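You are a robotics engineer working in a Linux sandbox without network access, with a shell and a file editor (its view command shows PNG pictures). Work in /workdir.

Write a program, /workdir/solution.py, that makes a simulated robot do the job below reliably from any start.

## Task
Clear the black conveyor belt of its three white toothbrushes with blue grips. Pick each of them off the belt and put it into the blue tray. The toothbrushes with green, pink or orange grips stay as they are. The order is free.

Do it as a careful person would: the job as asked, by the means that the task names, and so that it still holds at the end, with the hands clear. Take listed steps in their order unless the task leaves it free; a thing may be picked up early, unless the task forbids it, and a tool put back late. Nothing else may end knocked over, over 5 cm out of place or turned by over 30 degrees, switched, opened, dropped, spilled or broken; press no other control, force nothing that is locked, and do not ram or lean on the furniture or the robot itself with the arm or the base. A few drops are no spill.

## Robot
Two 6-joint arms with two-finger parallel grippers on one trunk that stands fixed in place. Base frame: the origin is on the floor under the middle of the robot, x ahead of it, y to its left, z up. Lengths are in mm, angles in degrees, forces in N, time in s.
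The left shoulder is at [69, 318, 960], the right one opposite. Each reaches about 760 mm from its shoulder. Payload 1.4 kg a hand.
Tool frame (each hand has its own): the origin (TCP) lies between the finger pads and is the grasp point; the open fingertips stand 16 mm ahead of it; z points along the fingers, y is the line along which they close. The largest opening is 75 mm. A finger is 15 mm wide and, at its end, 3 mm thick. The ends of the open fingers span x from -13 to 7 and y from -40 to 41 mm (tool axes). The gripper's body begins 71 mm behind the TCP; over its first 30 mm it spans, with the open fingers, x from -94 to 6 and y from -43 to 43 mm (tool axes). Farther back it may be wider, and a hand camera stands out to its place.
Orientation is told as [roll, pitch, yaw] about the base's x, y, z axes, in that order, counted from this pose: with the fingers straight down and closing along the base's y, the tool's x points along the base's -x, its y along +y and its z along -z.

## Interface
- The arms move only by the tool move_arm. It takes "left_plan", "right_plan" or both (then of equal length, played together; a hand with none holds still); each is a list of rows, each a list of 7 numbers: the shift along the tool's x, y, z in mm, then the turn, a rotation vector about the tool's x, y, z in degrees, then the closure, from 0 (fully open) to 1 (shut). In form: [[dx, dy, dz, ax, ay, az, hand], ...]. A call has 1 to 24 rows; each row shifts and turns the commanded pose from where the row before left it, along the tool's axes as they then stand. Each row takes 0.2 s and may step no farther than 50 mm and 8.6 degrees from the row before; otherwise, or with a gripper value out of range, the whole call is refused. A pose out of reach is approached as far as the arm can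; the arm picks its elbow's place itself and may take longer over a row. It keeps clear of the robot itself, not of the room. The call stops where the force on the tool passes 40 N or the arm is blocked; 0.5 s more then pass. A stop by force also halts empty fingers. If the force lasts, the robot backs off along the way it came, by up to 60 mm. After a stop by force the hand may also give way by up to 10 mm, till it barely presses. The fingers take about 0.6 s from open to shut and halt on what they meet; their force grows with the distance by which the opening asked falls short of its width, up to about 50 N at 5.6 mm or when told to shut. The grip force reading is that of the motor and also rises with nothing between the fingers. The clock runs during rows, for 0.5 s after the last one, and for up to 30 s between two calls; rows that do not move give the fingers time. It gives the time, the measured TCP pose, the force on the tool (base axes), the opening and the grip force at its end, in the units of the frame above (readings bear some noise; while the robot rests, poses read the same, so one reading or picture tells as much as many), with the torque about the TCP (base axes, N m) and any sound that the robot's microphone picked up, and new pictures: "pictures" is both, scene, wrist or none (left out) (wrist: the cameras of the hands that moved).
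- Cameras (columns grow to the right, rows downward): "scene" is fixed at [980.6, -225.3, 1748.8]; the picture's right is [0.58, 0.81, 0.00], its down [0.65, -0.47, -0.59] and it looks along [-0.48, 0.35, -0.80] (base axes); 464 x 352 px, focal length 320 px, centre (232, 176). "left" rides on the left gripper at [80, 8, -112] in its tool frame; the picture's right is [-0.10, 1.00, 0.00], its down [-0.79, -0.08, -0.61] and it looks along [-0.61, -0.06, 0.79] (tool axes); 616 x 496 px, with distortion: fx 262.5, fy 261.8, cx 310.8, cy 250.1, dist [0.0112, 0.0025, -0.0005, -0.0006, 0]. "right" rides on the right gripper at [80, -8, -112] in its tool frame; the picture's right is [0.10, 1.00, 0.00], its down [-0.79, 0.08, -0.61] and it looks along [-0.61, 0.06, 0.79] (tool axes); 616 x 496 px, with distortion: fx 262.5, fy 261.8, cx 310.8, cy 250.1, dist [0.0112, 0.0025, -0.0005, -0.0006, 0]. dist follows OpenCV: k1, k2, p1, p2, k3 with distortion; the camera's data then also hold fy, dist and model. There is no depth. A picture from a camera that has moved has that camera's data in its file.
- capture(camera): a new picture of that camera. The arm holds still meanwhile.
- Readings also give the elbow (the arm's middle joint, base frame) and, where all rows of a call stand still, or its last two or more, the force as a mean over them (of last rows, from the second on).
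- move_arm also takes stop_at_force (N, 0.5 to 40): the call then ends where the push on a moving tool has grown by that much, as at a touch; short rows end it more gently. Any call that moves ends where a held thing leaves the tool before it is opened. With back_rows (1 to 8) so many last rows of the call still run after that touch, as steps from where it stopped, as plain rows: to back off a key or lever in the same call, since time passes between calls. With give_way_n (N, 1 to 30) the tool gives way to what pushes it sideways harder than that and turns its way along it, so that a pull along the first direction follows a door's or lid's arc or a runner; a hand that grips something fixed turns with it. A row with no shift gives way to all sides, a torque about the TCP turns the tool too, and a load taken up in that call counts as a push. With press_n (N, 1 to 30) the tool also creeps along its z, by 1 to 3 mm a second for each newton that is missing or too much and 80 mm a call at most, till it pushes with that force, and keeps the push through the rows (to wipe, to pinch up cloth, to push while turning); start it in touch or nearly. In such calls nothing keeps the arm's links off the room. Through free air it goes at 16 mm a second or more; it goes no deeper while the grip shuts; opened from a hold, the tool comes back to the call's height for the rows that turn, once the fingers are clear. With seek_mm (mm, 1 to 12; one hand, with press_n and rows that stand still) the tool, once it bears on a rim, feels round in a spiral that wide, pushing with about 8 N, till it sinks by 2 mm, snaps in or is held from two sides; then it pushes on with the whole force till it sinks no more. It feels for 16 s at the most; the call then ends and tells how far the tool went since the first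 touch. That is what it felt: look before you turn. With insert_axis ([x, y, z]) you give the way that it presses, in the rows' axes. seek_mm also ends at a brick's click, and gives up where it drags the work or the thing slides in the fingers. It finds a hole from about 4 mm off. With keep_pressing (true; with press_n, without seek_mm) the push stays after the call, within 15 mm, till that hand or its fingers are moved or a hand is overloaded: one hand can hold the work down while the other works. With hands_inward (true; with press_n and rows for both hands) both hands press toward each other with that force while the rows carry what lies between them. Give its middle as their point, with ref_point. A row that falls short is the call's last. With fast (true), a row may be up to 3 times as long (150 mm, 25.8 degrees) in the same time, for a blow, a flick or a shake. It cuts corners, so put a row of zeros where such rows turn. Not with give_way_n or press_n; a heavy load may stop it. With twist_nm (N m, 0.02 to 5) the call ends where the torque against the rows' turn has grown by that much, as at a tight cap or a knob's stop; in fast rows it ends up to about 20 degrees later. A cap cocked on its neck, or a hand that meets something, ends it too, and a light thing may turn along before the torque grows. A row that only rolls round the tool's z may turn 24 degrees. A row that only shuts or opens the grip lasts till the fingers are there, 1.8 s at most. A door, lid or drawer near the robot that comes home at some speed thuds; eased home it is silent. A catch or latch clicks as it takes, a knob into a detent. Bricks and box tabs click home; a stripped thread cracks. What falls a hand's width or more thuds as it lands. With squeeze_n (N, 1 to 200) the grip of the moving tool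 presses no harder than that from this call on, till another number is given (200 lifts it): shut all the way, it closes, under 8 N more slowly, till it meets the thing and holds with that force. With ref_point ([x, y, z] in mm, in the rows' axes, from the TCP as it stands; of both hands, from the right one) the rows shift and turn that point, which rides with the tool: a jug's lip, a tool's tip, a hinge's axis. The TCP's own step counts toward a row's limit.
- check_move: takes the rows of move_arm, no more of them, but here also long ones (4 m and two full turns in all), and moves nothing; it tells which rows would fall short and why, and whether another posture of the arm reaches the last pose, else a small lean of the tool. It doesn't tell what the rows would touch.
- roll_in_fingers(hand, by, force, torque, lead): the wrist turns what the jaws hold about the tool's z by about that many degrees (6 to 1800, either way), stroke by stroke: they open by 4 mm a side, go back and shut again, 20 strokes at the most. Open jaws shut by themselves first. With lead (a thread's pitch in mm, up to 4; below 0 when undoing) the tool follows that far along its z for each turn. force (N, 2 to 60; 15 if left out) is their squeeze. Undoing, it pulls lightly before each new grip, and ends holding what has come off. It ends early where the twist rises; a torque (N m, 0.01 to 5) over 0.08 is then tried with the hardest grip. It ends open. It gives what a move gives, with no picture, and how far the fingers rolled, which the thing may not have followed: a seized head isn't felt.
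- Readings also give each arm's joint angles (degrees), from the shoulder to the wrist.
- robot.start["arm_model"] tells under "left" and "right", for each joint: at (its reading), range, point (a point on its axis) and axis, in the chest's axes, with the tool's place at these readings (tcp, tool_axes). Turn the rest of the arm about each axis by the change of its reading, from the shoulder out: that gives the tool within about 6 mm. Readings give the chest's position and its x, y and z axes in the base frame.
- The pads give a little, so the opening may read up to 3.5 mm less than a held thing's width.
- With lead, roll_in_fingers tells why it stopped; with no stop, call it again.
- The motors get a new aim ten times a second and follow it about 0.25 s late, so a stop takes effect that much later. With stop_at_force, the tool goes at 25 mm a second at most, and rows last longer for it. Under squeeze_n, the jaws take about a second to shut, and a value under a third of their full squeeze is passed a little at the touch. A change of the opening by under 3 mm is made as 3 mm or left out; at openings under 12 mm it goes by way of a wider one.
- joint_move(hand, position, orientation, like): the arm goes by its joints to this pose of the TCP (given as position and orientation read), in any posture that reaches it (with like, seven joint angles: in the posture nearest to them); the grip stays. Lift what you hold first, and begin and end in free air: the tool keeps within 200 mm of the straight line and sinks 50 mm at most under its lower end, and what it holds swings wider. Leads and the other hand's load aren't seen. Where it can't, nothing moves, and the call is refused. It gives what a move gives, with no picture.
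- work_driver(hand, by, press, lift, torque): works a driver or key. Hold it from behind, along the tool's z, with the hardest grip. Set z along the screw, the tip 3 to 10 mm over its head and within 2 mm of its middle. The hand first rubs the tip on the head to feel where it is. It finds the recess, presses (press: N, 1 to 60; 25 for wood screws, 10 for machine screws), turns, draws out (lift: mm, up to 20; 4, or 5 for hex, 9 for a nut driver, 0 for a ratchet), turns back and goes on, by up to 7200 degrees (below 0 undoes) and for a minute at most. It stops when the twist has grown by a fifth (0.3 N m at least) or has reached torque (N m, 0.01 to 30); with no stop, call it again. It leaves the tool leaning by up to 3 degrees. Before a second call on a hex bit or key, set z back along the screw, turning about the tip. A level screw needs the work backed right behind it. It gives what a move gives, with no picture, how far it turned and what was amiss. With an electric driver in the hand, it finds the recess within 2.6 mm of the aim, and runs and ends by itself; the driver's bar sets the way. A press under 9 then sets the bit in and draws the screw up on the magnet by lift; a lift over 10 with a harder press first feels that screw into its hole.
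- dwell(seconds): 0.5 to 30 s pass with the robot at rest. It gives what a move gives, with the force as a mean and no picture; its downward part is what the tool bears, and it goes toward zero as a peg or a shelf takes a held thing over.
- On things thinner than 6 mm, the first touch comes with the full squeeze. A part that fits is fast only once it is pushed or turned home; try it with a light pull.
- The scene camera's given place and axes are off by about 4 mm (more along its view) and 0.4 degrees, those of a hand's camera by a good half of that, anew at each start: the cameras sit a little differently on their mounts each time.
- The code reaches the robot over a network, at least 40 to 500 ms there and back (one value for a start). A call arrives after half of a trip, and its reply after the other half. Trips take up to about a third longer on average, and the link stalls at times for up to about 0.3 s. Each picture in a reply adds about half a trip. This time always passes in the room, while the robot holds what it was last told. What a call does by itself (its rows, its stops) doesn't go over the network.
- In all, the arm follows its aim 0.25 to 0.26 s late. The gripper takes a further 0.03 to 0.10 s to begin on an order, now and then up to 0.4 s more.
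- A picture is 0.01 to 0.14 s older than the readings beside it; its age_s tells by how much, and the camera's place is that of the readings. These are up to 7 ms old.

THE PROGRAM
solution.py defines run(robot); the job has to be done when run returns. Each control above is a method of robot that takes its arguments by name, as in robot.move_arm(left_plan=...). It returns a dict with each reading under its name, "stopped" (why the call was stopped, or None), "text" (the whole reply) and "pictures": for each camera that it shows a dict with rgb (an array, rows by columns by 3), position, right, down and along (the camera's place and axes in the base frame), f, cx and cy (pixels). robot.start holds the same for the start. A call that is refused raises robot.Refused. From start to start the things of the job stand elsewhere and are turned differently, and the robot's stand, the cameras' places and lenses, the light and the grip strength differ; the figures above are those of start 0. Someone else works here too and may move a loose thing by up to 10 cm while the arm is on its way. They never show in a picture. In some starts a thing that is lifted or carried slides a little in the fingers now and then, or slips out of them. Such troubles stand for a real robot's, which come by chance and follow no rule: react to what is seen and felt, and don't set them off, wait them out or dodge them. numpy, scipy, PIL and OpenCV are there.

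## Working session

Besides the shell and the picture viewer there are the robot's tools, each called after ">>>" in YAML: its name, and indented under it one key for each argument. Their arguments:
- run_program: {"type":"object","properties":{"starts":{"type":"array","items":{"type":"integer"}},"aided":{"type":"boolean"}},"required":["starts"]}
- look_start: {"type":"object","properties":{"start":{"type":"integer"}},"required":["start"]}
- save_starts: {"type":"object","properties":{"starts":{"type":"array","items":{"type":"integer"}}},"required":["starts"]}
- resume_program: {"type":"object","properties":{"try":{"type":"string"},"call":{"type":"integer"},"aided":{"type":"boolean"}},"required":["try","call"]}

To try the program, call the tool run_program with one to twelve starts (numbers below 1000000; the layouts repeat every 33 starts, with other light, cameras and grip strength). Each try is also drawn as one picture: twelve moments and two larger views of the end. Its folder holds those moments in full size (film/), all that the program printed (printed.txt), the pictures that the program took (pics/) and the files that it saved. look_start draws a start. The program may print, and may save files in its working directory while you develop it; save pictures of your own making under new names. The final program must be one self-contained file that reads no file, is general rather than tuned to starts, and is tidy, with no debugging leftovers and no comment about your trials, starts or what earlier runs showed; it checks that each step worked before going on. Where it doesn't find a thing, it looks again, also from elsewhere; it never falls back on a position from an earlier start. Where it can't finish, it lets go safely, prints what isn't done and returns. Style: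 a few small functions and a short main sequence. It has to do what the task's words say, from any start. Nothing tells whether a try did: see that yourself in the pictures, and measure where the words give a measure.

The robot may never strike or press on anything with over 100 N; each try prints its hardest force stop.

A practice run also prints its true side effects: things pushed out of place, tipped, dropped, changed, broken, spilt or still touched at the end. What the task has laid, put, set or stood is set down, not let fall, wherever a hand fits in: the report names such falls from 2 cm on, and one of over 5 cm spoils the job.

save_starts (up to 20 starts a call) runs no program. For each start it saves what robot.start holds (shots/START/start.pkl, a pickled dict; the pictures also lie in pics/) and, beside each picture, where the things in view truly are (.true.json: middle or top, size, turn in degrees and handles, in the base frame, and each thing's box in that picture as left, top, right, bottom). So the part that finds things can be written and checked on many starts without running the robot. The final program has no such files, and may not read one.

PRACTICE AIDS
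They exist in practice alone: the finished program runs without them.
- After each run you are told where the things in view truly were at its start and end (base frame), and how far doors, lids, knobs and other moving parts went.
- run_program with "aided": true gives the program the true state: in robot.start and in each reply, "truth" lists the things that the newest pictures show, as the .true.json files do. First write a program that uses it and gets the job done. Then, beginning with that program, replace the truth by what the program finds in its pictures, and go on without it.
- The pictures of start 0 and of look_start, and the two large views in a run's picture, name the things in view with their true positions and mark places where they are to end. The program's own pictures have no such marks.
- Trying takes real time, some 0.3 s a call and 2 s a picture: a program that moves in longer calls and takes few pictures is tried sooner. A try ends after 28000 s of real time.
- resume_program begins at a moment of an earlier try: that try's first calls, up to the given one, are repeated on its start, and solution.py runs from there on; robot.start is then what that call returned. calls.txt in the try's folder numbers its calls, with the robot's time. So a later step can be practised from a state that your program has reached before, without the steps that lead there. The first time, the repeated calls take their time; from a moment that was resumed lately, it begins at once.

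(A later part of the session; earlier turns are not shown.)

View /tmp/o.png

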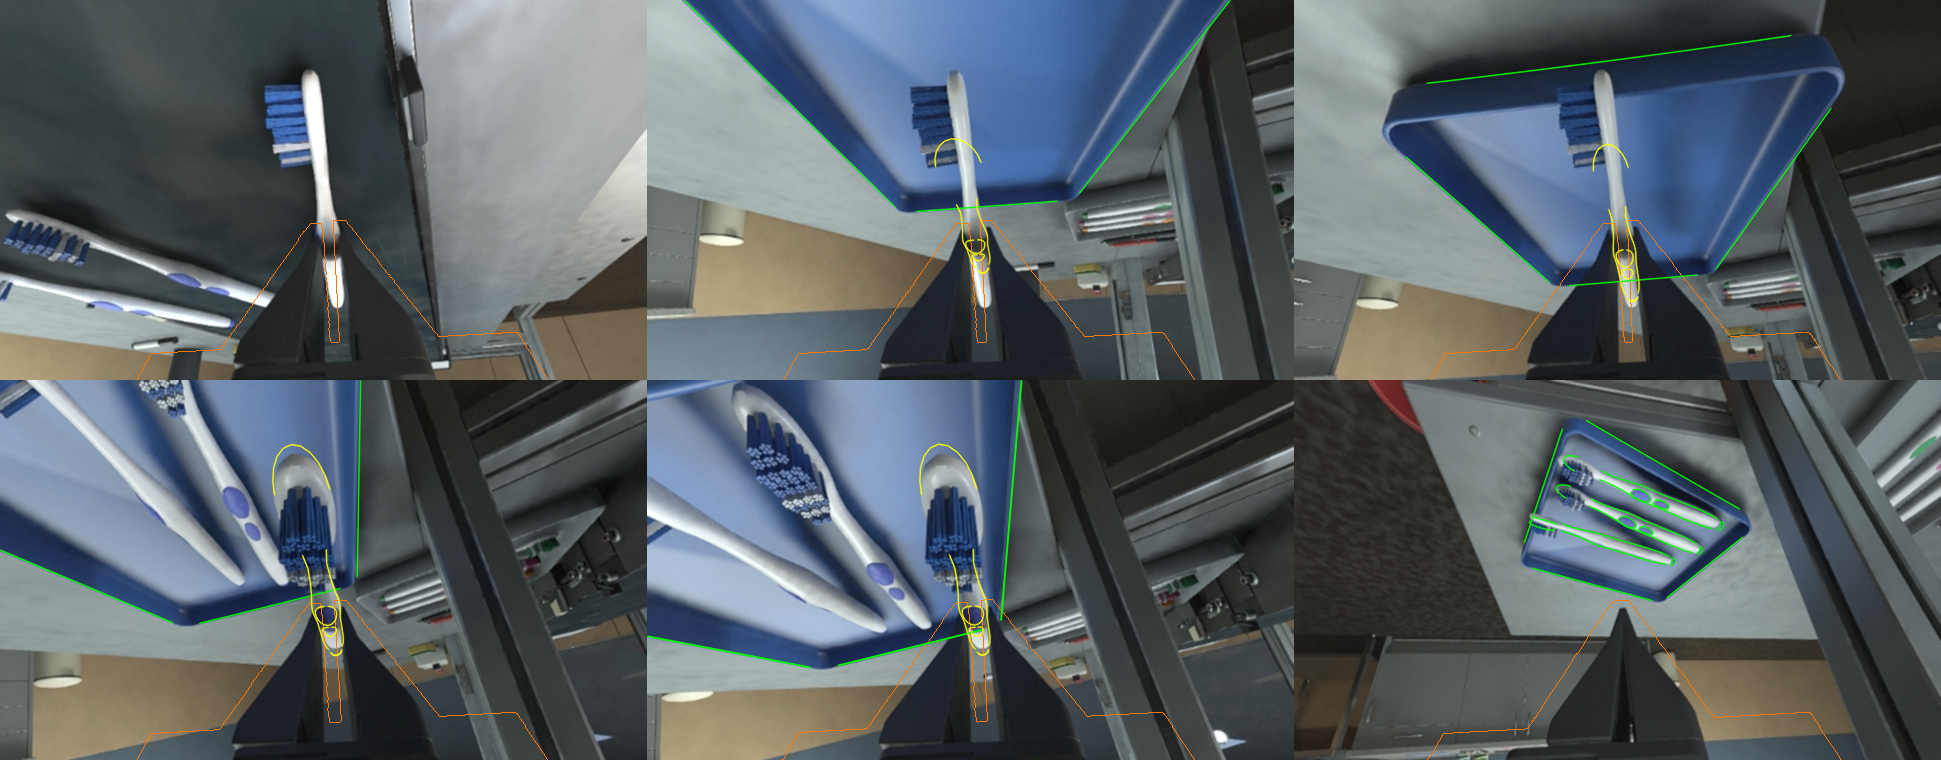

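```bash
cd /workdir; ls; wc -l src/*.py; cat src/a_geometry.py
```

```text
dev
pics
runs
shots
solution.py
src
src_v0
src_v1
src_v2
start0
  141 src/a_geometry.py
  391 src/b_vision.py
  128 src/c_motion.py
  152 src/d_plan.py
  251 src/e_job.py
 1063 total
"""Clear the conveyor belt: lay its three blue-grip toothbrushes into the blue tray."""
import itertools
from collections import namedtuple

import cv2
import numpy as np
from scipy.ndimage import gaussian_filter1d
from scipy.optimize import least_squares
from scipy.spatial.transform import Rotation

AHEAD, LEFT, UP = np.eye(3)
FLAT = AHEAD + LEFT
BELT_Z, TABLE_Z = 900.0, 830.0
TRAY_HALF, TRAY_FLOOR, TRAY_RIM = np.array([107.5, 85.0]), 4.0, 22.0
BRUSHES, BRUSH_HALF, BRUSH_RADIUS = 3, 93.0, 7.0

# A toothbrush from its cap to its neck: place along its axis, radius, height over the axis.
PROFILE = np.array([[-87, 5.0, 0.0], [-70, 6.6, -0.1], [-50, 7.1, -0.1], [-25, 6.6, -0.3],
                    [-5, 6.2, -0.4], [12, 6.6, -0.5], [20, 6.1, -1.0], [28, 5.0, -1.7],
                    [38, 4.0, -2.2], [50, 3.3, -2.5], [60, 3.9, -3.0]])

# The fixed furniture, from the table's near corner: along the belt and across it.
BENCH_AXES = np.array([[1, 1, 0], [1, -1, 0]]) / np.sqrt(2)
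TABLE_WIDTH = 400.0
BELT_START, BELT_SIDES = 335.0, (-405.0, -155.0)
POST = np.array([272.0, -22.0])

# The arms: where they swing, their links, and the wrist's place in the tool frame.
SHOULDERS = {"left": np.array([60.0, 300.0, 960.0]), "right": np.array([60.0, -300.0, 960.0])}
UPPER_ARM, FOREARM = 264.0, 252.2
WRIST = np.array([-44.1, 0.0, -166.2])
FINGERS_DOWN = np.diag([-1.0, 1.0, -1.0])


class Trouble(Exception):
    """A step did not work out."""


# ---------------------------------------------------------------- geometry

class Pose(namedtuple("Pose", "p R")):
    """A frame, or an array of frames: the origin, and the axes as columns."""

    def out(self, points):
        return np.einsum("...ij,...j->...i", self.R, points) + self.p

    def into(self, points):
        return (points - self.p) @ self.R

    def then(self, local):
        return Pose(self.out(local.p), self.R @ local.R)

    def inverse(self):
        return Pose(-self.p @ self.R, self.R.T)

    def shifted(self, by):
        return Pose(self.p + by, self.R)

    def turned(self, by, about):
        twist = turn(by)
        return Pose(Pose(about, twist).out(self.p - about), twist @ self.R)

    def take(self, *index):
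        return Pose(self.p[index], self.R[index])

    @property
    def heading(self):
        return bearing(self.R[..., 0])


def stack(poses):
    return Pose(*map(np.array, zip(*poses)))


def turn(by):
    flat = Rotation.from_rotvec(np.reshape(by, (-1, 3)), degrees=True)
    return flat.as_matrix().reshape(np.shape(by) + (3,))


def rotvec(matrix):
    return Rotation.from_matrix(matrix).as_rotvec(degrees=True)


def level(point, heading):
    return Pose(np.array(point, float), turn(np.multiply.outer(heading, UP)))


def rolled(roll):
    return Pose(np.zeros(3), turn(roll * AHEAD))


def upright(brush):
    return level(brush.p, brush.heading)


def lying(brush):
    """A brush's frame without its slope, rolled as it is."""
    return upright(brush).then(rolled(np.degrees(np.arctan2(brush.R[2, 1], brush.R[2, 2]))))


def way(heading):
    return turn(heading * UP)[:, 0]


def bearing(v):
    return np.degrees(np.arctan2(v[..., 1], v[..., 0]))


def wrap(angle, period=360):
    return (angle + period / 2) % period - period / 2


def length(v):
    return np.linalg.norm(v, axis=-1)


def unit(v):
    return v / length(v)[..., None]


def box_points(*ranges):
    return np.array(list(itertools.product(*ranges)), float)


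def tool_pose(reading, hand):
    angles = Rotation.from_euler("xyz", reading[hand + "_orientation"], degrees=True)
    return Pose(np.array(reading[hand + "_position"], float), angles.as_matrix() @ FINGERS_DOWN)


def leaning(point, heading, tilt):
    """The tool at a point, its fingers leaning from straight down toward a heading."""
    return Pose(np.array(point, float), turn(heading * UP) @ turn(-tilt * LEFT) @ FINGERS_DOWN)


def hand_corners(opening):
    """The corners of the two fingers and of the gripper's body, in the tool frame."""
    tip = box_points((-9, 7), (opening / 2, opening / 2 + 3), (16,))
    root = box_points((-66, 8), (opening / 2, opening / 2 + 29), (-64,))
    finger = np.vstack([tip, root])
    return finger, finger * [1, -1, 1], box_points((-94, 8), (-55, 55), (-60, -95))
```

```bash
cd /workdir; cat src/b_vision.py
```

```text
# ---------------------------------------------------------------- seeing

class View:
    """One picture as maps of whiteness and blueness."""

    def __init__(self, reading, camera):
        self.data = data = reading["pictures"][camera]
        self.on_hand = camera != "scene"
        self.eye = Pose(np.array(data["position"], float),
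                        np.array([data["right"], data["down"], data["along"]], float).T)
        rgb = cv2.GaussianBlur(data["rgb"].astype(np.float32), (0, 0), 0.9 if self.on_hand else 0.5)
        red, green, blue = np.log(rgb + 15).transpose(2, 0, 1)
        self.maps = np.dstack([red, blue - np.maximum(red, green)])
        self.tool = tool_pose(reading, camera) if self.on_hand else None

    def blank(self, points):
        mask = np.zeros(self.maps.shape[:2], np.uint8)
        cv2.fillConvexPoly(mask, cv2.convexHull(self.project(points).round().astype(np.int32)), 1)
        self.maps[cv2.dilate(mask, np.ones((7, 7))) > 0] = np.nan

    def move_to(self, tool):
        """Take the picture as made from this pose of the tool."""
        self.eye, self.tool = tool.then(self.tool.inverse().then(self.eye)), tool

    def project(self, points):
        d, q = self.data, self.eye.into(points)
        depth = np.maximum(q[..., 2], 1.0)
        x, y = np.clip(q[..., 0] / depth, -3, 3), np.clip(q[..., 1] / depth, -3, 3)
        k1, k2, p1, p2, k3 = d.get("dist", (0, 0, 0, 0, 0))
        r2 = x * x + y * y
        gain = 1 + r2 * (k1 + r2 * (k2 + r2 * k3))
        u = x * gain + 2 * p1 * x * y + p2 * (r2 + 2 * x * x)
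        v = y * gain + 2 * p2 * x * y + p1 * (r2 + 2 * y * y)
        return np.stack([d["cx"] + d["f"] * u, d["cy"] + d.get("fy", d["f"]) * v], -1)

    def read(self, pixels):
        """Whiteness and blueness at a 2-D array of pixels; NaN where nothing is seen."""
        values = cv2.remap(self.maps, pixels.astype(np.float32), None, cv2.INTER_LINEAR,
                           borderValue=(np.nan, np.nan))
        return values[..., 0], values[..., 1]

    def at(self, points):
        return self.read(self.project(points))

    def plan(self, frame, half, step):
        """The view from above on the plane of a frame: its points, whiteness and blueness."""
        ticks = np.arange(-half, half + step / 2, step)
        points = frame.out(np.dstack([*np.meshgrid(ticks, ticks), np.zeros((ticks.size,) * 2)]))
        return (points, *self.at(points))


def straight_lines(view):
    """A hand picture's straight edges: normals of their planes of sight, middle rays, weights."""
    d = view.data
    grey = cv2.GaussianBlur(cv2.cvtColor(d["rgb"], cv2.COLOR_RGB2GRAY), (0, 0), 0.8)
    ends = cv2.createLineSegmentDetector().detect((255 * (grey / 255) ** 0.6).astype(np.uint8))[0]
    ends = ends.reshape(-1, 2, 2)
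    size = length(ends[:, 0] - ends[:, 1])
    keep = (size > 22) & np.isfinite(view.read(ends.mean(1)[None])[0][0])
    lens = np.array([[d["f"], 0, d["cx"]], [0, d["fy"], d["cy"]], [0, 0, 1]])
    ends = cv2.undistortPoints(ends[keep].reshape(-1, 1, 2), lens, np.array(d["dist"]))
    rays = unit(np.insert(ends.reshape(-1, 2, 2), 2, 1, axis=-1)) @ view.eye.R.T
    return unit(np.cross(rays[:, 0], rays[:, 1])), unit(rays.sum(1)), np.minimum(size[keep], 150)


def find_bend(views, shoulder):
    """The turn, in the arm's axes, that sets the pictures' edges square with the furniture."""
    seen = [(level(shoulder, bearing(v.tool.out(WRIST) - shoulder)).R, *straight_lines(v))
            for v in views]
    weights = np.concatenate([s[3] for s in seen]) / 50

    def misfit(bend, tolerance):
        misses = []
        for arm, normals, rays, _ in seen:
            axes = (np.vstack([BENCH_AXES, UP]) @ turn(arm @ bend)).T
            spread = np.sqrt(np.maximum(1 - (rays @ axes) ** 2, 0.1))
            misses.append((np.degrees(np.abs(normals @ axes)) / spread).min(1) / tolerance)
        m = np.concatenate(misses)
        return np.r_[m * np.sqrt(weights / (1 + m * m)), bend / 8]

    bend = min(box_points(*[np.arange(-9, 10, 1.5)] * 3), key=lambda b: length(misfit(b, 1.5)))
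    for tolerance in (1.2, 0.6):
        bend = least_squares(misfit, bend, args=(tolerance,)).x
    return bend


def patch_mean(values, along, across, step, least=0.4):
    """For each cell of a plan, the mean over a box placed from it; NaN if too little is seen."""
    size = [max(1, int(round((b - a) / step))) | 1 for a, b in (along, across)]
    seen = np.isfinite(values)
    total, share = (cv2.blur(m.astype(np.float32), size, borderType=cv2.BORDER_CONSTANT)
                    for m in (np.where(seen, values, 0), seen))
    mean = np.where(share > least, total / np.maximum(share, 1e-6), np.nan).astype(np.float32)
    shift = np.float32([[1, 0, -round(np.mean(along) / step)], [0, 1, -round(np.mean(across) / step)]])
    return cv2.warpAffine(mean, shift, mean.shape[::-1], flags=cv2.INTER_NEAREST, borderValue=np.nan)


def find_bench(views):
    """The table's near corner, from the edges of table and belt in several pictures."""
    edges = [((0, 0), (240, 0), (0, 1), TABLE_Z), ((0, 0), (0, TABLE_WIDTH), (1, 0), TABLE_Z),
             ((0, TABLE_WIDTH), (400, TABLE_WIDTH), (0, -1), TABLE_Z),
             ((420, BELT_SIDES[0]), (750, BELT_SIDES[0]), (0, -1), BELT_Z),
             ((420, BELT_SIDES[1]), (750, BELT_SIDES[1]), (0, 1), BELT_Z)]
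    corners = box_points(np.arange(100, 420, 3), np.arange(20, 440, 3))
    score = 0
    for view, (start, end, brighter, z) in itertools.product(views, edges):
        line = corners[:, None] + np.linspace(start, end, 24)
        light, dark = (view.at((line + side * np.array(brighter)) @ BENCH_AXES + z * UP)[0]
                       for side in (9, -9))
        score = score + np.nan_to_num(np.clip(light - dark, -0.2, 0.7)).mean(1)
    best = score > 0.97 * score.max()
    return np.median(corners[best], axis=0) @ BENCH_AXES


def brush_scores(white, blue, step):
    """How much each cell of a plan looks like a brush's middle, head to the right or the left."""
    white = white - blue
    sides = [patch_mean(white, (0, 0), (b, b), step) for b in (-14, -10, 10, 14)]
    ground = np.fmax(np.fmin(*sides[:2]), np.fmin(*sides[2:]))
    ridge = np.clip(patch_mean(white, (0, 0), (-2, 2), step) - ground, -0.2, 0.45)
    for sense in (1, -1):
        def mean(values, start, end, aside=0):
            along = sorted((sense * start, sense * end))
            return patch_mean(values, along, (aside - 2, aside + 2), step)
        handle, neck = mean(ridge, -80, -22), mean(ridge, 32, 60)
        body = np.fmin(mean(blue, -80, -22), mean(blue, 32, 60))
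        head = np.fmax.reduce([mean(blue, 68, 90, aside) for aside in (-6, 0, 6)])
        ovals, bristles, cap = (np.clip(part - body, 0, 0.3)
                                for part in (mean(blue, -15, 25), head, mean(blue, -94, -86)))
        stem = np.clip(np.fmax(handle, neck) + 4 * np.fmin(handle, neck), 0, None) / 2.25
        marks = (2 * ovals + np.nan_to_num(bristles, nan=0.1) + np.nan_to_num(cap, nan=0.1)) / 1.2
        plain = np.clip(1 - 4 * np.nan_to_num(mean(blue, -80, -22) - body - 0.04).clip(0), 0, 1)
        yield sense, np.nan_to_num(stem * marks * plain)


def same_brush(one, other, along=130):
    return np.all(np.abs(upright(one).into(other.p))[:2] < (along, 11))


def brush_guesses(view, centre, half):
    """Places round a point of a surface that look like a blue-grip brush, best first."""
    step, found = 2.0, []
    for heading in range(0, 180, 3):
        frame = level(centre + BRUSH_RADIUS * UP, heading)
        points, white, blue = view.plan(frame, half + BRUSH_HALF, step)
        near = length(points - frame.p) < half
        for sense, score in brush_scores(white, blue, step):
            score = cv2.GaussianBlur(score.astype(np.float32), (3, 3), 0)
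            peaks = near & (score > 0.1) & (score == cv2.dilate(score, np.ones((9, 21))))
            found += [(s, level(p, heading + 90 * (1 - sense)))
                      for s, p in zip(score[peaks], points[peaks])]
    guesses = []
    for _, pose in sorted(found, key=lambda f: -f[0])[:400]:
        if not any(same_brush(g, pose, 45) and g.R[:, 0] @ pose.R[:, 0] > 0 for g in guesses):
            guesses.append(pose)
    return guesses[:16]


def tray_guess(view, centre, half):
    """Where a blue patch round a point of the table is most like the tray's silhouette."""
    step, best = 4.0, (-1.0, None)
    for heading in range(0, 180, 4):
        frame, score = level(centre, heading), 0
        points, _, foot = view.plan(frame, half + 140, step)
        rim = view.plan(frame.shifted(TRAY_RIM * UP), half + 140, step)[2]
        for axis, sign in itertools.product((0, 1), (1, -1)):
            def band(blue, start, end):
                box = [(-h, h) for h in TRAY_HALF]
                box[axis] = sorted(sign * (TRAY_HALF[axis] + np.array([start, end])))
                return patch_mean(blue.clip(0, 0.25), *box, step, 0.2)
            faces_eye = sign * (view.eye.p - points) @ frame.R[:, axis] > TRAY_HALF[axis]
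            steps = [band(blue, -24, -2) - band(blue, 2, 24) for blue in (foot, rim)]
            score = score + np.nan_to_num(np.where(faces_eye, *steps), nan=0.08)
        score = score * (length(points - centre) < half)
        if score.max() > best[0]:
            best = score.max(), level(points.reshape(-1, 3)[score.argmax()], heading)
    return best[1]


def from_above(eye):
    return eye[2] > 0.6 * abs(eye[1])


def brush_outline(eye):
    """A brush's edges as seen from eye: (points, map), the inside to the left of each line."""
    def profile(s):
        return (np.interp(s, PROFILE[:, 0], PROFILE[:, k]) for k in (1, 2))
    s = np.arange(-82.0, 60, 4)
    radius, height = profile(s)
    axis, left = np.c_[s, 0 * s, height], unit(np.cross(eye, AHEAD))
    lines = [(axis - np.outer(radius, left), 0), ((axis + np.outer(radius, left))[::-1], 0)]
    arc = np.radians(np.arange(-75, 76, 15))[:, None]
    back = unit(np.cross(eye + 88 * AHEAD, left))
    lines.append((5 * (back * np.cos(arc) - left * np.sin(arc)) - 88 * AHEAD, 1))
    seam = 0.8 * arc - np.arctan2(-eye[1], eye[2])
    lines.append((np.c_[0 * arc - 85.8, 5.1 * np.sin(seam), 5.1 * np.cos(seam)], 1))
    if not from_above(eye):
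        head = np.c_[np.linspace(64, 88, 7), np.zeros(7), np.full(7, -6.3)]
        tufts = np.c_[78 + 13.5 * np.sin(1.2 * arc), 0 * arc, 2 + 7.5 * np.cos(1.2 * arc) ** 0.4]
        order = -1 if left[2] > 0 else 1
        return lines + [(head[::-order], 0), (tufts[::order], 1)]
    if eye[0] > 60:
        lines.append((np.c_[77 + 16 * np.cos(arc), 6.6 * np.sin(arc), 0 * arc - 4.5], 0))
    ring = np.radians(np.arange(0, 360, 20))
    for middle, long, wide in ((-7.2, 9.3, 3.6), (16.3, 10.3, 4.8)):
        x, y = middle + long * np.cos(ring), wide * np.sin(ring)
        radius, height = profile(x)
        lines.append((np.c_[x, y, height + np.sqrt(radius ** 2 - y ** 2)], 1))
    return lines


def tray_outline(eye):
    """The tray's silhouette: the foot of the walls that face the eye, the rim of the others."""
    lines = []
    for k in range(4):
        out, along = way(90 * k), way(90 * k + 90)
        depth, half = TRAY_HALF[k % 2], TRAY_HALF[1 - k % 2] - 16
        middle = (depth - 1.5) * out + UP if eye @ out > depth else depth * out + TRAY_RIM * UP
        lines.append((middle + np.linspace(-half, half, 24)[:, None] * along, 1))
    return lines


def edge_points(view, pose, outline, reach):
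    """Model points with the edges found within reach pixels: points, pixels, normals."""
    offsets = np.arange(-reach - 1.5, reach + 1.6, 0.5)
    found = []
    for points, is_blue in outline(pose.into(view.eye.p)):
        pixels = view.project(pose.out(points))
        tangent = np.gradient(pixels, axis=0)
        normal = unit(np.c_[-tangent[:, 1], tangent[:, 0]] + 1e-9)
        white, blue = view.read(pixels[:, None] + offsets[:, None] * normal[:, None])
        values = blue if is_blue else np.exp(white) / 200 - blue
        fall = np.nan_to_num(values[:, :-6] - values[:, 6:])
        best = (fall * (1 - 0.3 * np.abs(offsets[3:-3]) / reach)).argmax(1)
        rows = np.arange(len(points))
        close = np.abs(np.arange(fall.shape[1]) - best[:, None]) <= 4
        weight = np.clip(fall - 0.5 * fall[rows, best, None], 0, None) * close + 1e-9
        shift = weight @ offsets[3:-3] / weight.sum(1)
        whole = np.isfinite(values[rows, best] + values[rows, best + 6])
        good = whole & (fall[rows, best] > 0.06)
        found.append((points[good], (pixels + shift[:, None] * normal)[good], normal[good]))
    return [np.vstack(column) for column in zip(*found)]


def fit_outline(view, guess, outline, spreads, reaches):
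    """Refine a pose on a picture's edges, trusting it to the spreads of its shifts and turns.

    Gives the share of the outline that agrees with the picture, and the pose.
    """
    pose, axes = guess, upright(guess).R
    for reach in reaches:
        points, pixels, normals = edge_points(view, pose, outline, reach)
        if len(points) < 12:
            return 0.0, pose
        tolerance = max(0.8, reach / 5)

        def moved(d, pose=pose):
            return Pose(pose.p + d[:3], turn(d[3:]) @ pose.R)

        def misses(d):
            return np.sum((view.project(moved(d).out(points)) - pixels) * normals, 1)

        def residuals(d):
            m, new = misses(d) / tolerance, moved(d)
            change = np.array([new.p - guess.p, rotvec(new.R @ guess.R.T)]) @ axes
            return np.r_[np.sign(m) * np.sqrt(np.log1p(m * m)), change.ravel() / spreads]

        d = least_squares(residuals, np.zeros(6), x_scale=[3, 3, 3, 1, 1, 1], max_nfev=20).x
        pose = moved(d)
    whole = np.vstack([line for line, _ in outline(pose.into(view.eye.p))])
    in_view = np.isfinite(view.at(pose.out(whole)[None])[0]).sum()
    return np.sum(np.abs(misses(d)) < 1.5) / max(in_view, 0.55 * len(whole)), pose


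def fit_brush(view, guesses, spreads):
    """Fit a brush from one guess after another until a fit is good."""
    best = (0.0, guesses[0])
    for guess in guesses:
        fit = fit_outline(view, guess, brush_outline, spreads, (8, 5, 3, 3))
        best = max(best, fit, key=lambda f: f[0])
        if best[0] > 0.85:
            break
    return best


def nudged(pose, along, across):
    shifts = sorted(box_points(along, across, [0]), key=length)
    return [pose.shifted(s * pose.R[:, 0] + t * upright(pose).R[:, 1]) for s, t, _ in shifts]


def colour_doubt(view, brush):
    """How far a fitted brush fails to be white with blue cap, bristles and ovals."""
    along = view.at(brush.out(np.outer(np.arange(-84, 60, 2), AHEAD))[None])[1]
    along = along[np.isfinite(along)]
    if along.size < 25:
        return 1.0
    white = np.percentile(along, 35)
    parts = np.array([(-89, 0, 1), (79, 0, 4), (16, 0, 5)])
    blue = view.at(brush.out(parts[:, None] + box_points((-3, 0, 3), [0], [0])))[1]
    marks = np.fmax.reduce(blue, 1) - white
    if not from_above(brush.into(view.eye.p)):
        marks[2] = np.nan
    if white > 0.16 or np.sum(along < white - 0.15) > 3 or not np.any(marks > 0.12):
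        return 1.0
    return 0.15 * np.sum(marks < 0.07) + np.isnan(marks) @ (0.05, 0.05, 0.1)


def neck_doubt(view, brush):
    """How far a fitted brush's neck fails to stand out pale against the ground on both sides."""
    neck = brush.out(box_points(range(32, 59, 2), [0], [-2]))
    white, blue = view.at(neck + np.outer((0, -12, 12), upright(brush).R[:, 1])[:, None])
    pale = white - blue
    return 0.25 * (1 - np.mean(pale[0] > np.fmax(pale[1], pale[2]) + 0.03))


def brush_fits(view, centre, half, expected):
    """Brushes fitted on their backs and sides round a point of a surface: merit and pose."""
    guesses = brush_guesses(view, centre, half) + [upright(brush) for brush in expected]
    for guess, roll in itertools.product(guesses, (0, 95, -95)):
        share, pose = fit_brush(view, [guess.then(rolled(roll))], (30, 30, 3, 10, 0.7, 15))
        strayed = abs(pose.p[2] - guess.p[2]) / 200 + abs(pose.R[2, 0]) + abs(roll) / 1000
        known = any(same_brush(brush, pose, 15) and brush.R[:, 0] @ pose.R[:, 0] > 0.95
                    for brush in expected)
        doubt = colour_doubt(view, pose) + neck_doubt(view, pose) + strayed
        yield share - doubt + 0.2 * known, lying(pose)


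def find_brushes(view, centre, half, least, expected=()):
    """The best fits, leaving out each that a better one hides from the camera."""
    eye, brushes = view.eye.p, []
    for merit, pose in sorted(brush_fits(view, centre, half, expected), key=lambda fit: -fit[0]):
        sight = (pose.p - eye) / (pose.p - eye)[2]
        if merit > least and not any(same_brush(other, pose.shifted(sight * (other.p - pose.p)[2]))
                                     for other in brushes):
            brushes.append(pose)
    return brushes


def track_brush(view, brush):
    guesses = nudged(brush, (0, -10, 10), (0, -6, 6, -12, 12))
    share, pose = fit_brush(view, guesses, (12, 12, 4, 10, 0.7, 8))
    if share < 0.65:
        raise Trouble("the brush is no longer where it lay")
    return lying(pose)


class Hold:
    """The tool's pose on the brush that it holds, kept up to date from the brush's blue marks."""

    PLACES = np.arange(-92.0, 93, 2)
    BACK = np.c_[PLACES, 0 * PLACES, np.interp(PLACES, PROFILE[:, 0], PROFILE[:, 1:].sum(1))]
    SLIDES = box_points(np.arange(-20, 21, 2), np.arange(-21, 22, 3))

    def __init__(self, grip, view):
        self.first = self.grip = grip
        self.pattern, self.failures = self.patterns(view, [grip])[0], 0

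    def patterns(self, view, grips):
        """For each grip the run of blueness where the brush's back would then be."""
        brushes = stack([view.tool.then(grip.inverse()) for grip in grips]).take(slice(None), None)
        blue = np.fmax.reduce([view.at(brushes.out(self.BACK + y * LEFT))[1] for y in (-2, 0, 2)])
        blue = np.nan_to_num(blue).clip(0, 0.45)
        return unit(gaussian_filter1d(blue, 1) - gaussian_filter1d(blue, 6) + 1e-9)

    def slid(self, shift, pitch):
        pinch = self.first.out(9 * UP) * AHEAD
        return self.first.turned(pitch * LEFT, pinch).shifted(shift * AHEAD)

    def check(self, view):
        """Follow a slide in the fingers, but never so far that the hand would lie flat."""
        match = self.patterns(view, [self.slid(*slide) for slide in self.SLIDES]) @ self.pattern
        best = np.argmax(match - 0.1 * length(self.SLIDES / 10).clip(0, 1) - 0.005 * length(self.SLIDES))
        if match[best] > 0.75:
            shift, pitch = self.SLIDES[best]
            tilt = np.degrees(np.arcsin(self.first.R[0, 2]))
            self.grip = self.slid(shift, tilt - np.clip(tilt - pitch, -43, 43))


def find_tray(view, centre, half):
    """The tray round a point of the table: the share of its outline that fits, and its pose."""
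    height, slope, reaches = (10, 3, (20, 12, 6, 3)) if view.on_hand else (0.5, 0.3, (5, 3, 2))
    return fit_outline(view, tray_guess(view, centre, half), tray_outline,
                       (40, 40, height, slope, slope, 20), reaches)


def track_tray(view, tray):
    share, pose = fit_outline(view, tray, tray_outline, (6, 6, 4, 1, 1, 2), (22, 12, 6, 3))
    if share < 0.45 or (share < 0.9 and find_tray(view, tray.p, 130)[0] > share + 0.1):
        raise Trouble("the tray is no longer where it stood")
    return pose
```

```bash
cd /workdir; cat src/c_motion.py src/d_plan.py
```

```text
# ---------------------------------------------------------------- moving

class Hand:
    """One arm. Its poses are the true ones: the readings, set right by what its camera saw."""

    def __init__(self, robot, name):
        self.robot, self.name, self.shoulder = robot, name, SHOULDERS[name]
        self.reading, self.aim, self.closure = robot.start, tool_pose(robot.start, name), 0.0
        self.bend, self.hold = np.zeros(3), None

    def true(self, pose, sense=1):
        wrist = pose.out(WRIST)
        bend = level(wrist, bearing(wrist - self.shoulder)).R @ self.bend
        return pose.turned(sense * bend, wrist)

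    def as_read(self, pose):
        return self.true(pose, -1)

    @property
    def pose(self):
        return self.true(tool_pose(self.reading, self.name))

    @property
    def opening(self):
        return self.reading[self.name + "_grip_width"]

    @property
    def holds(self):
        return self.hold is not None and self.opening > 2

    def joints(self, poses):
        """The arm's stretch and the angles of its wrist's pitch and roll at these poses."""
        poses = self.as_read(poses)
        wrist = poses.out(WRIST) - self.shoulder
        outward, fingers = unit(wrist * FLAT), poses.R[..., 2]
        pitch = np.arctan2(np.sum(fingers * outward, -1), -fingers[..., 2])
        out, up = length(wrist * FLAT) - 20 - 74 * np.sin(pitch), wrist[..., 2] + 74 * np.cos(pitch)
        stretch = np.hypot(out, up)
        fold = (FOREARM ** 2 + stretch ** 2 - UPPER_ARM ** 2) / (2 * FOREARM * stretch)
        slope = np.arctan2(up, out) - np.arccos(np.clip(fold, -1, 1))
        back = -np.cos(pitch)[..., None] * outward - np.sin(pitch)[..., None] * UP
        roll = np.arctan2(np.sum(back * poses.R[..., 1], -1), np.sum(back * poses.R[..., 0], -1))
        return stretch, 76.3 + np.degrees(slope - pitch), np.degrees(roll)

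    def station(self, radius, toward, z, tilt):
        return leaning(self.shoulder * FLAT + radius * way(toward) + z * UP, toward, tilt)

    def eased(self, pose):
        """The pose, drawn toward the shoulder as far as the arm needs to reach it with ease."""
        inward = unit((self.shoulder - pose.p) * FLAT)
        poses = Pose(pose.p + np.outer(np.arange(0, 300, 5), inward), np.tile(pose.R, (60, 1, 1)))
        return poses.take(np.argmax(self.joints(poses)[0] < 495))

    def arc(self, start, end, step):
        """Poses from start to end that swing round the shoulder."""
        swing = wrap(bearing(end.p - self.shoulder) - bearing(start.p - self.shoulder))
        flat = end.turned(-swing * UP, self.shoulder)
        shift, twist = flat.p - start.p, rotvec(flat.R @ start.R.T)
        sweep = np.radians(abs(swing)) * max(length((q.p - self.shoulder) * FLAT) for q in (start, end))
        count = int(max((length(shift) + sweep) / step, (length(twist) + abs(swing)) / 7)) + 1
        return [start.turned(k * twist, start.p).shifted(k * shift).turned(k * swing * UP, self.shoulder)
                for k in np.arange(1, count + 1) / count]

    def send(self, rows, **options):
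        for k in range(0, len(rows), 24):
            self.reading = self.robot.move_arm(**{self.name + "_plan": rows[k:k + 24]}, **options)
            if self.reading["stopped"]:
                self.aim = tool_pose(self.reading, self.name)
                raise Trouble(f"the {self.name} hand was stopped: {self.reading['stopped']}")

    def go(self, *targets, step=35):
        for target in targets:
            stretch, pitch, roll = self.joints(target)
            if stretch > 514 or abs(pitch) > 88 or abs(roll) > 117:
                raise Trouble(f"the {self.name} hand cannot reach {target.p.round()}")
        rows = []
        for target in targets:
            for pose in self.arc(self.aim, self.as_read(target), step):
                move, self.aim = self.aim.inverse().then(pose), pose
                rows.append([*move.p.tolist(), *rotvec(move.R).tolist(), self.closure])
        self.send(rows)
        miss = self.aim.inverse().then(tool_pose(self.reading, self.name))
        if length(miss.p) > 40 or length(rotvec(miss.R)) > 12:
            self.aim = self.aim.then(miss)
            raise Trouble(f"the {self.name} hand fell short of its aim")

    def lower(self, target, enough):
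        """Come down on a pose till the hand is low enough or sinks no more. Gives how high it is."""
        trim, heights = (self.true(self.aim).p - self.pose.p) * UP, []
        for height in range(18, -43, -5):
            self.go(target.shifted(trim + height * UP))
            miss = self.pose.p - target.p
            heights.append(miss[2])
            steps = 2 if miss[2] < 6 else 3 if miss[2] < 11 else 5
            if miss[2] < enough:
                break
            if len(heights) > steps and heights[-1 - steps] - miss[2] < 2:
                self.go(target.shifted(trim + (height + 5 * steps - 3) * UP))
                break
            if miss[2] > 9:
                trim -= 0.6 * miss * FLAT
        return heights[-1]

    def lift(self, height):
        self.go(self.eased(self.pose.shifted(height * UP)), step=20)

    def open_to(self, opening):
        self.closure = float(1 - opening / 75)
        self.send([[0.0] * 6 + [self.closure]] * 3)

    def picture(self):
        self.send([[0.0] * 6 + [self.closure]], pictures="wrist")
        view = View(self.reading, self.name)
        view.move_to(self.pose)
        return view

    def look(self):
        """A picture with the hand and what it holds blanked out."""
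        view, parts = self.picture(), hand_corners(self.opening)
        if self.holds:
            self.hold.check(view)
            parts += (self.hold.grip.into(box_points((-96, 96), (-10, 10), (-9, 13))),)
        for corners in parts:
            view.blank(view.tool.out(corners))
        return view



# ---------------------------------------------------------------- planning

OPENING, RELEASE = 28.0, 21.0
POST_RADIUS = 32.0
HOPELESS, RELAY_COST, FAILED_GRIP_COST, FAILED_LAY_COST = 60.0, 3.0, 0.7, 4.0
LANES, LANE_STEPS = np.arange(-7, 8) * 8.5, 4
SLANTS = np.arange(-24, 25, 8)
ROLLS = np.arange(-30, 31, 10)

Plan = namedtuple("Plan", "cost spot roll")


def excess(value, limit, scale):
    return (np.maximum(value - limit, 0) / scale) ** 2


def distance(points, start, end):
    """From points to the stretch between start and end."""
    run = end - start
    share = np.clip(np.sum((points - start) * run, -1) / np.sum(run * run, -1), 0, 1)
    return length(points - start - share[..., None] * run)


def hand_balls(opening):
    """Balls that fill the gripper and its camera: centre in the tool frame, radius."""
    fingers = [(x, side * (opening / 2 + r), z, r) for side in (1, -1)
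               for x, z, r in ((-5, 13, 2.5), (4, 13, 2.5), (-4, 2, 5), (-10, -14, 8))]
    return np.array(fingers + [(80, 0, -112, 22), (-45, 0, -95, 62), (*WRIST, 55)])


def brush_rods(brushes):
    return [(*brush.out([(-86, 0, 0), (86, 0, 0)]), BRUSH_RADIUS) for brush in brushes]


def tray_rods(tray):
    corners = (TRAY_HALF - 1.5) * np.array([(1, 1), (1, -1), (-1, -1), (-1, 1), (1, 1)])
    return [(*tray.out(np.c_[corners[k:k + 2], (z, z)]), 1.5) for k in range(4) for z in (11, 21)]


def gap(poses, balls, rods):
    """The least gap between balls that ride with the poses and rods (start, end, radius)."""
    centres = poses.take(slice(None), None).out(balls[:, :3])
    return np.min([distance(centres, a, b) - r - balls[:, 3] for a, b, r in rods], axis=(0, 2))


def brush_gap(spots, rods):
    return gap(spots, box_points(np.linspace(-86, 86, 9), [0], [0], [BRUSH_RADIUS]), rods)


def all_grips():
    """Poses of the tool in a brush's frame, the fingertips on the ground, and their costs."""
    plain = box_points((-65, -50, -35, -20, -5, 10, 25, 45), (1, -1), range(15, 41, 5), [0])
    far = box_points((-78, -60, -35, 20, 45, 75), (1, -1), [40], (-14, 0, 14))
    grips, costs = [], []
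    for s, sense, tilt, roll in np.vstack([plain, far[far[:, 0] * far[:, 1] < 0]]):
        sin, cos = np.sin(np.radians(tilt)), np.cos(np.radians(tilt))
        point = s - sense * 11.5 * sin, 0, 16 * cos + 6 * sin - BRUSH_RADIUS
        tool = leaning(point, 90 - 90 * sense, tilt)
        grips.append(rolled(roll).then(tool).shifted(abs(roll) / 4 * UP))
        costs.append(((s + 15) / 45) ** 2 + excess(s, 15, 25) + excess(tilt, 22, 14) + abs(roll) / 5)
    return stack(grips), np.array(costs)


def tray_spots(tray):
    height = (TRAY_FLOOR + BRUSH_RADIUS) * UP
    return tray.then(stack([level(lane * way(slant + 90) + height, slant + flip)
                            for slant in SLANTS for flip in (0, 180) for lane in LANES]))


class Planner:
    """Weighs grips and places to lay a brush by reach and by the room that they leave."""

    def __init__(self, hands, corner):
        self.hands, self.corner = hands, corner
        self.post = self.bench(*POST, 0)
        self.post_rod = self.post, self.post + 2000 * UP, POST_RADIUS + 25
        self.grips, self.grip_costs = all_grips()

    def bench(self, along, across, z):
        return self.corner + np.array([along, across]) @ BENCH_AXES + z * UP

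    def lies_on_belt(self, brush):
        along, across = BENCH_AXES @ (brush.p - self.corner)
        return along > BELT_START - 60 and BELT_SIDES[0] - 45 < across < BELT_SIDES[1] + 45

    def rods(self, tray, brushes):
        return [self.post_rod] + tray_rods(tray) + brush_rods(brushes)

    def pose_costs(self, hand, poses, opening, rods):
        stretch, pitch, roll = hand.joints(poses.shifted(25 * UP))
        cost = excess(stretch, 475, 20) + excess(np.abs(pitch), 72, 8) + excess(np.abs(roll), 85, 15)
        cost[(stretch > 508) | (np.abs(pitch) > 84) | (np.abs(roll) > 110)] = HOPELESS
        fit = poses.take(cost < HOPELESS)
        arm = distance(self.post, hand.shoulder * FLAT, fit.out(WRIST) * FLAT) - POST_RADIUS - 70
        room = np.minimum(gap(fit, hand_balls(opening), rods), arm)
        cost[cost < HOPELESS] += excess(-room, -4, 4)
        return np.minimum(cost, HOPELESS)

    def viewpoint(self, hand, point):
        """A pose from which the fingers point at a place, as steeply as reach and room allow."""
        tilts = np.arange(20, 61, 5)
        poses = stack([leaning(point, bearing(point - hand.shoulder), tilt) for tilt in tilts])
        poses = poses.shifted(-(170 + 2 * tilts[:, None]) * poses.R[..., 2])
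        return poses.take(np.argmin(self.pose_costs(hand, poses, OPENING, [self.post_rod]) + tilts / 25))

    def pick_costs(self, hand, brushes, rods):
        """The costs of taking brushes that lie at these poses, by brush and grip."""
        poses = brushes.take(slice(None), None).then(self.grips)
        return self.pose_costs(hand, poses, OPENING + 4, rods) + self.grip_costs

    def lay_costs(self, hand, grips, spots, rods):
        """The costs of laying a brush down, by grip, spot and roll about its axis."""
        frames = spots.take(slice(None), None).then(stack(map(rolled, ROLLS)))
        poses = frames.then(grips.take(slice(None), None, None))
        return self.pose_costs(hand, poses, RELEASE, rods) + (ROLLS / 22) ** 2

    def into_tray(self, hand, grips, tray, inside):
        """For each grip the best place in the tray that leaves nearer lanes for the brushes to come."""
        spots = tray_spots(tray)
        tight = (excess(-brush_gap(spots, tray_rods(tray)), -13, 4)
                 + excess(-brush_gap(spots, [self.post_rod] + brush_rods(inside)), -19, 6))
        costs = self.lay_costs(hand, grips, spots, self.rods(tray, inside)) + tight[:, None]
        lanes = costs.min(2).reshape(len(costs), -1, len(LANES)).clip(0, 12)
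        nearer = LANE_STEPS * (1 if tray.into(hand.shoulder)[1] > 0 else -1)
        padded = np.pad(lanes, ((0, 0), (0, 0), (len(LANES),) * 2), constant_values=12)
        for k in range(1, BRUSHES - len(inside)):
            later = padded[..., np.arange(len(LANES)) + len(LANES) + k * nearer]
            costs = costs + 0.5 * (later - lanes).clip(0).reshape(len(costs), -1, 1)
        return self.best(costs, spots)

    def onto_table(self, hand, grips, tray, inside, onward=None):
        """For each grip the best place on the table from which a hand takes the brush to the tray."""
        spots = stack([level(self.bench(u, v, tray.p[2] + BRUSH_RADIUS), heading) for u, v, heading in
                       box_points(range(50, 240, 36), range(50, 360, 36), range(0, 360, 20))])
        ends = (np.array([spots.out(s * BRUSH_HALF * AHEAD) for s in (1, -1)]) - self.corner) @ BENCH_AXES.T
        rods = self.rods(tray, inside)
        free = (np.all((ends > 25) & (ends < (265, TABLE_WIDTH - 25)), axis=(0, 2))
                & (brush_gap(spots, rods) > 30) & (length(spots.p - tray.p) > 100))
        if not free.any():
            return [Plan(HOPELESS, None, 0)] * len(grips.p)
        spots = spots.take(free)
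        after = np.zeros(len(spots.p))
        if onward:
            after = np.min([self.pick_costs(h, spots, rods) + onward[h] for h in onward], axis=(0, 2))
        return self.best(self.lay_costs(hand, grips, spots, rods) + after[:, None] + RELAY_COST, spots)

    @staticmethod
    def best(costs, spots):
        places = (np.unravel_index(c.argmin(), c.shape) for c in costs)
        return [Plan(c[i, j], spots.take(i), ROLLS[j]) for c, (i, j) in zip(costs, places)]
```

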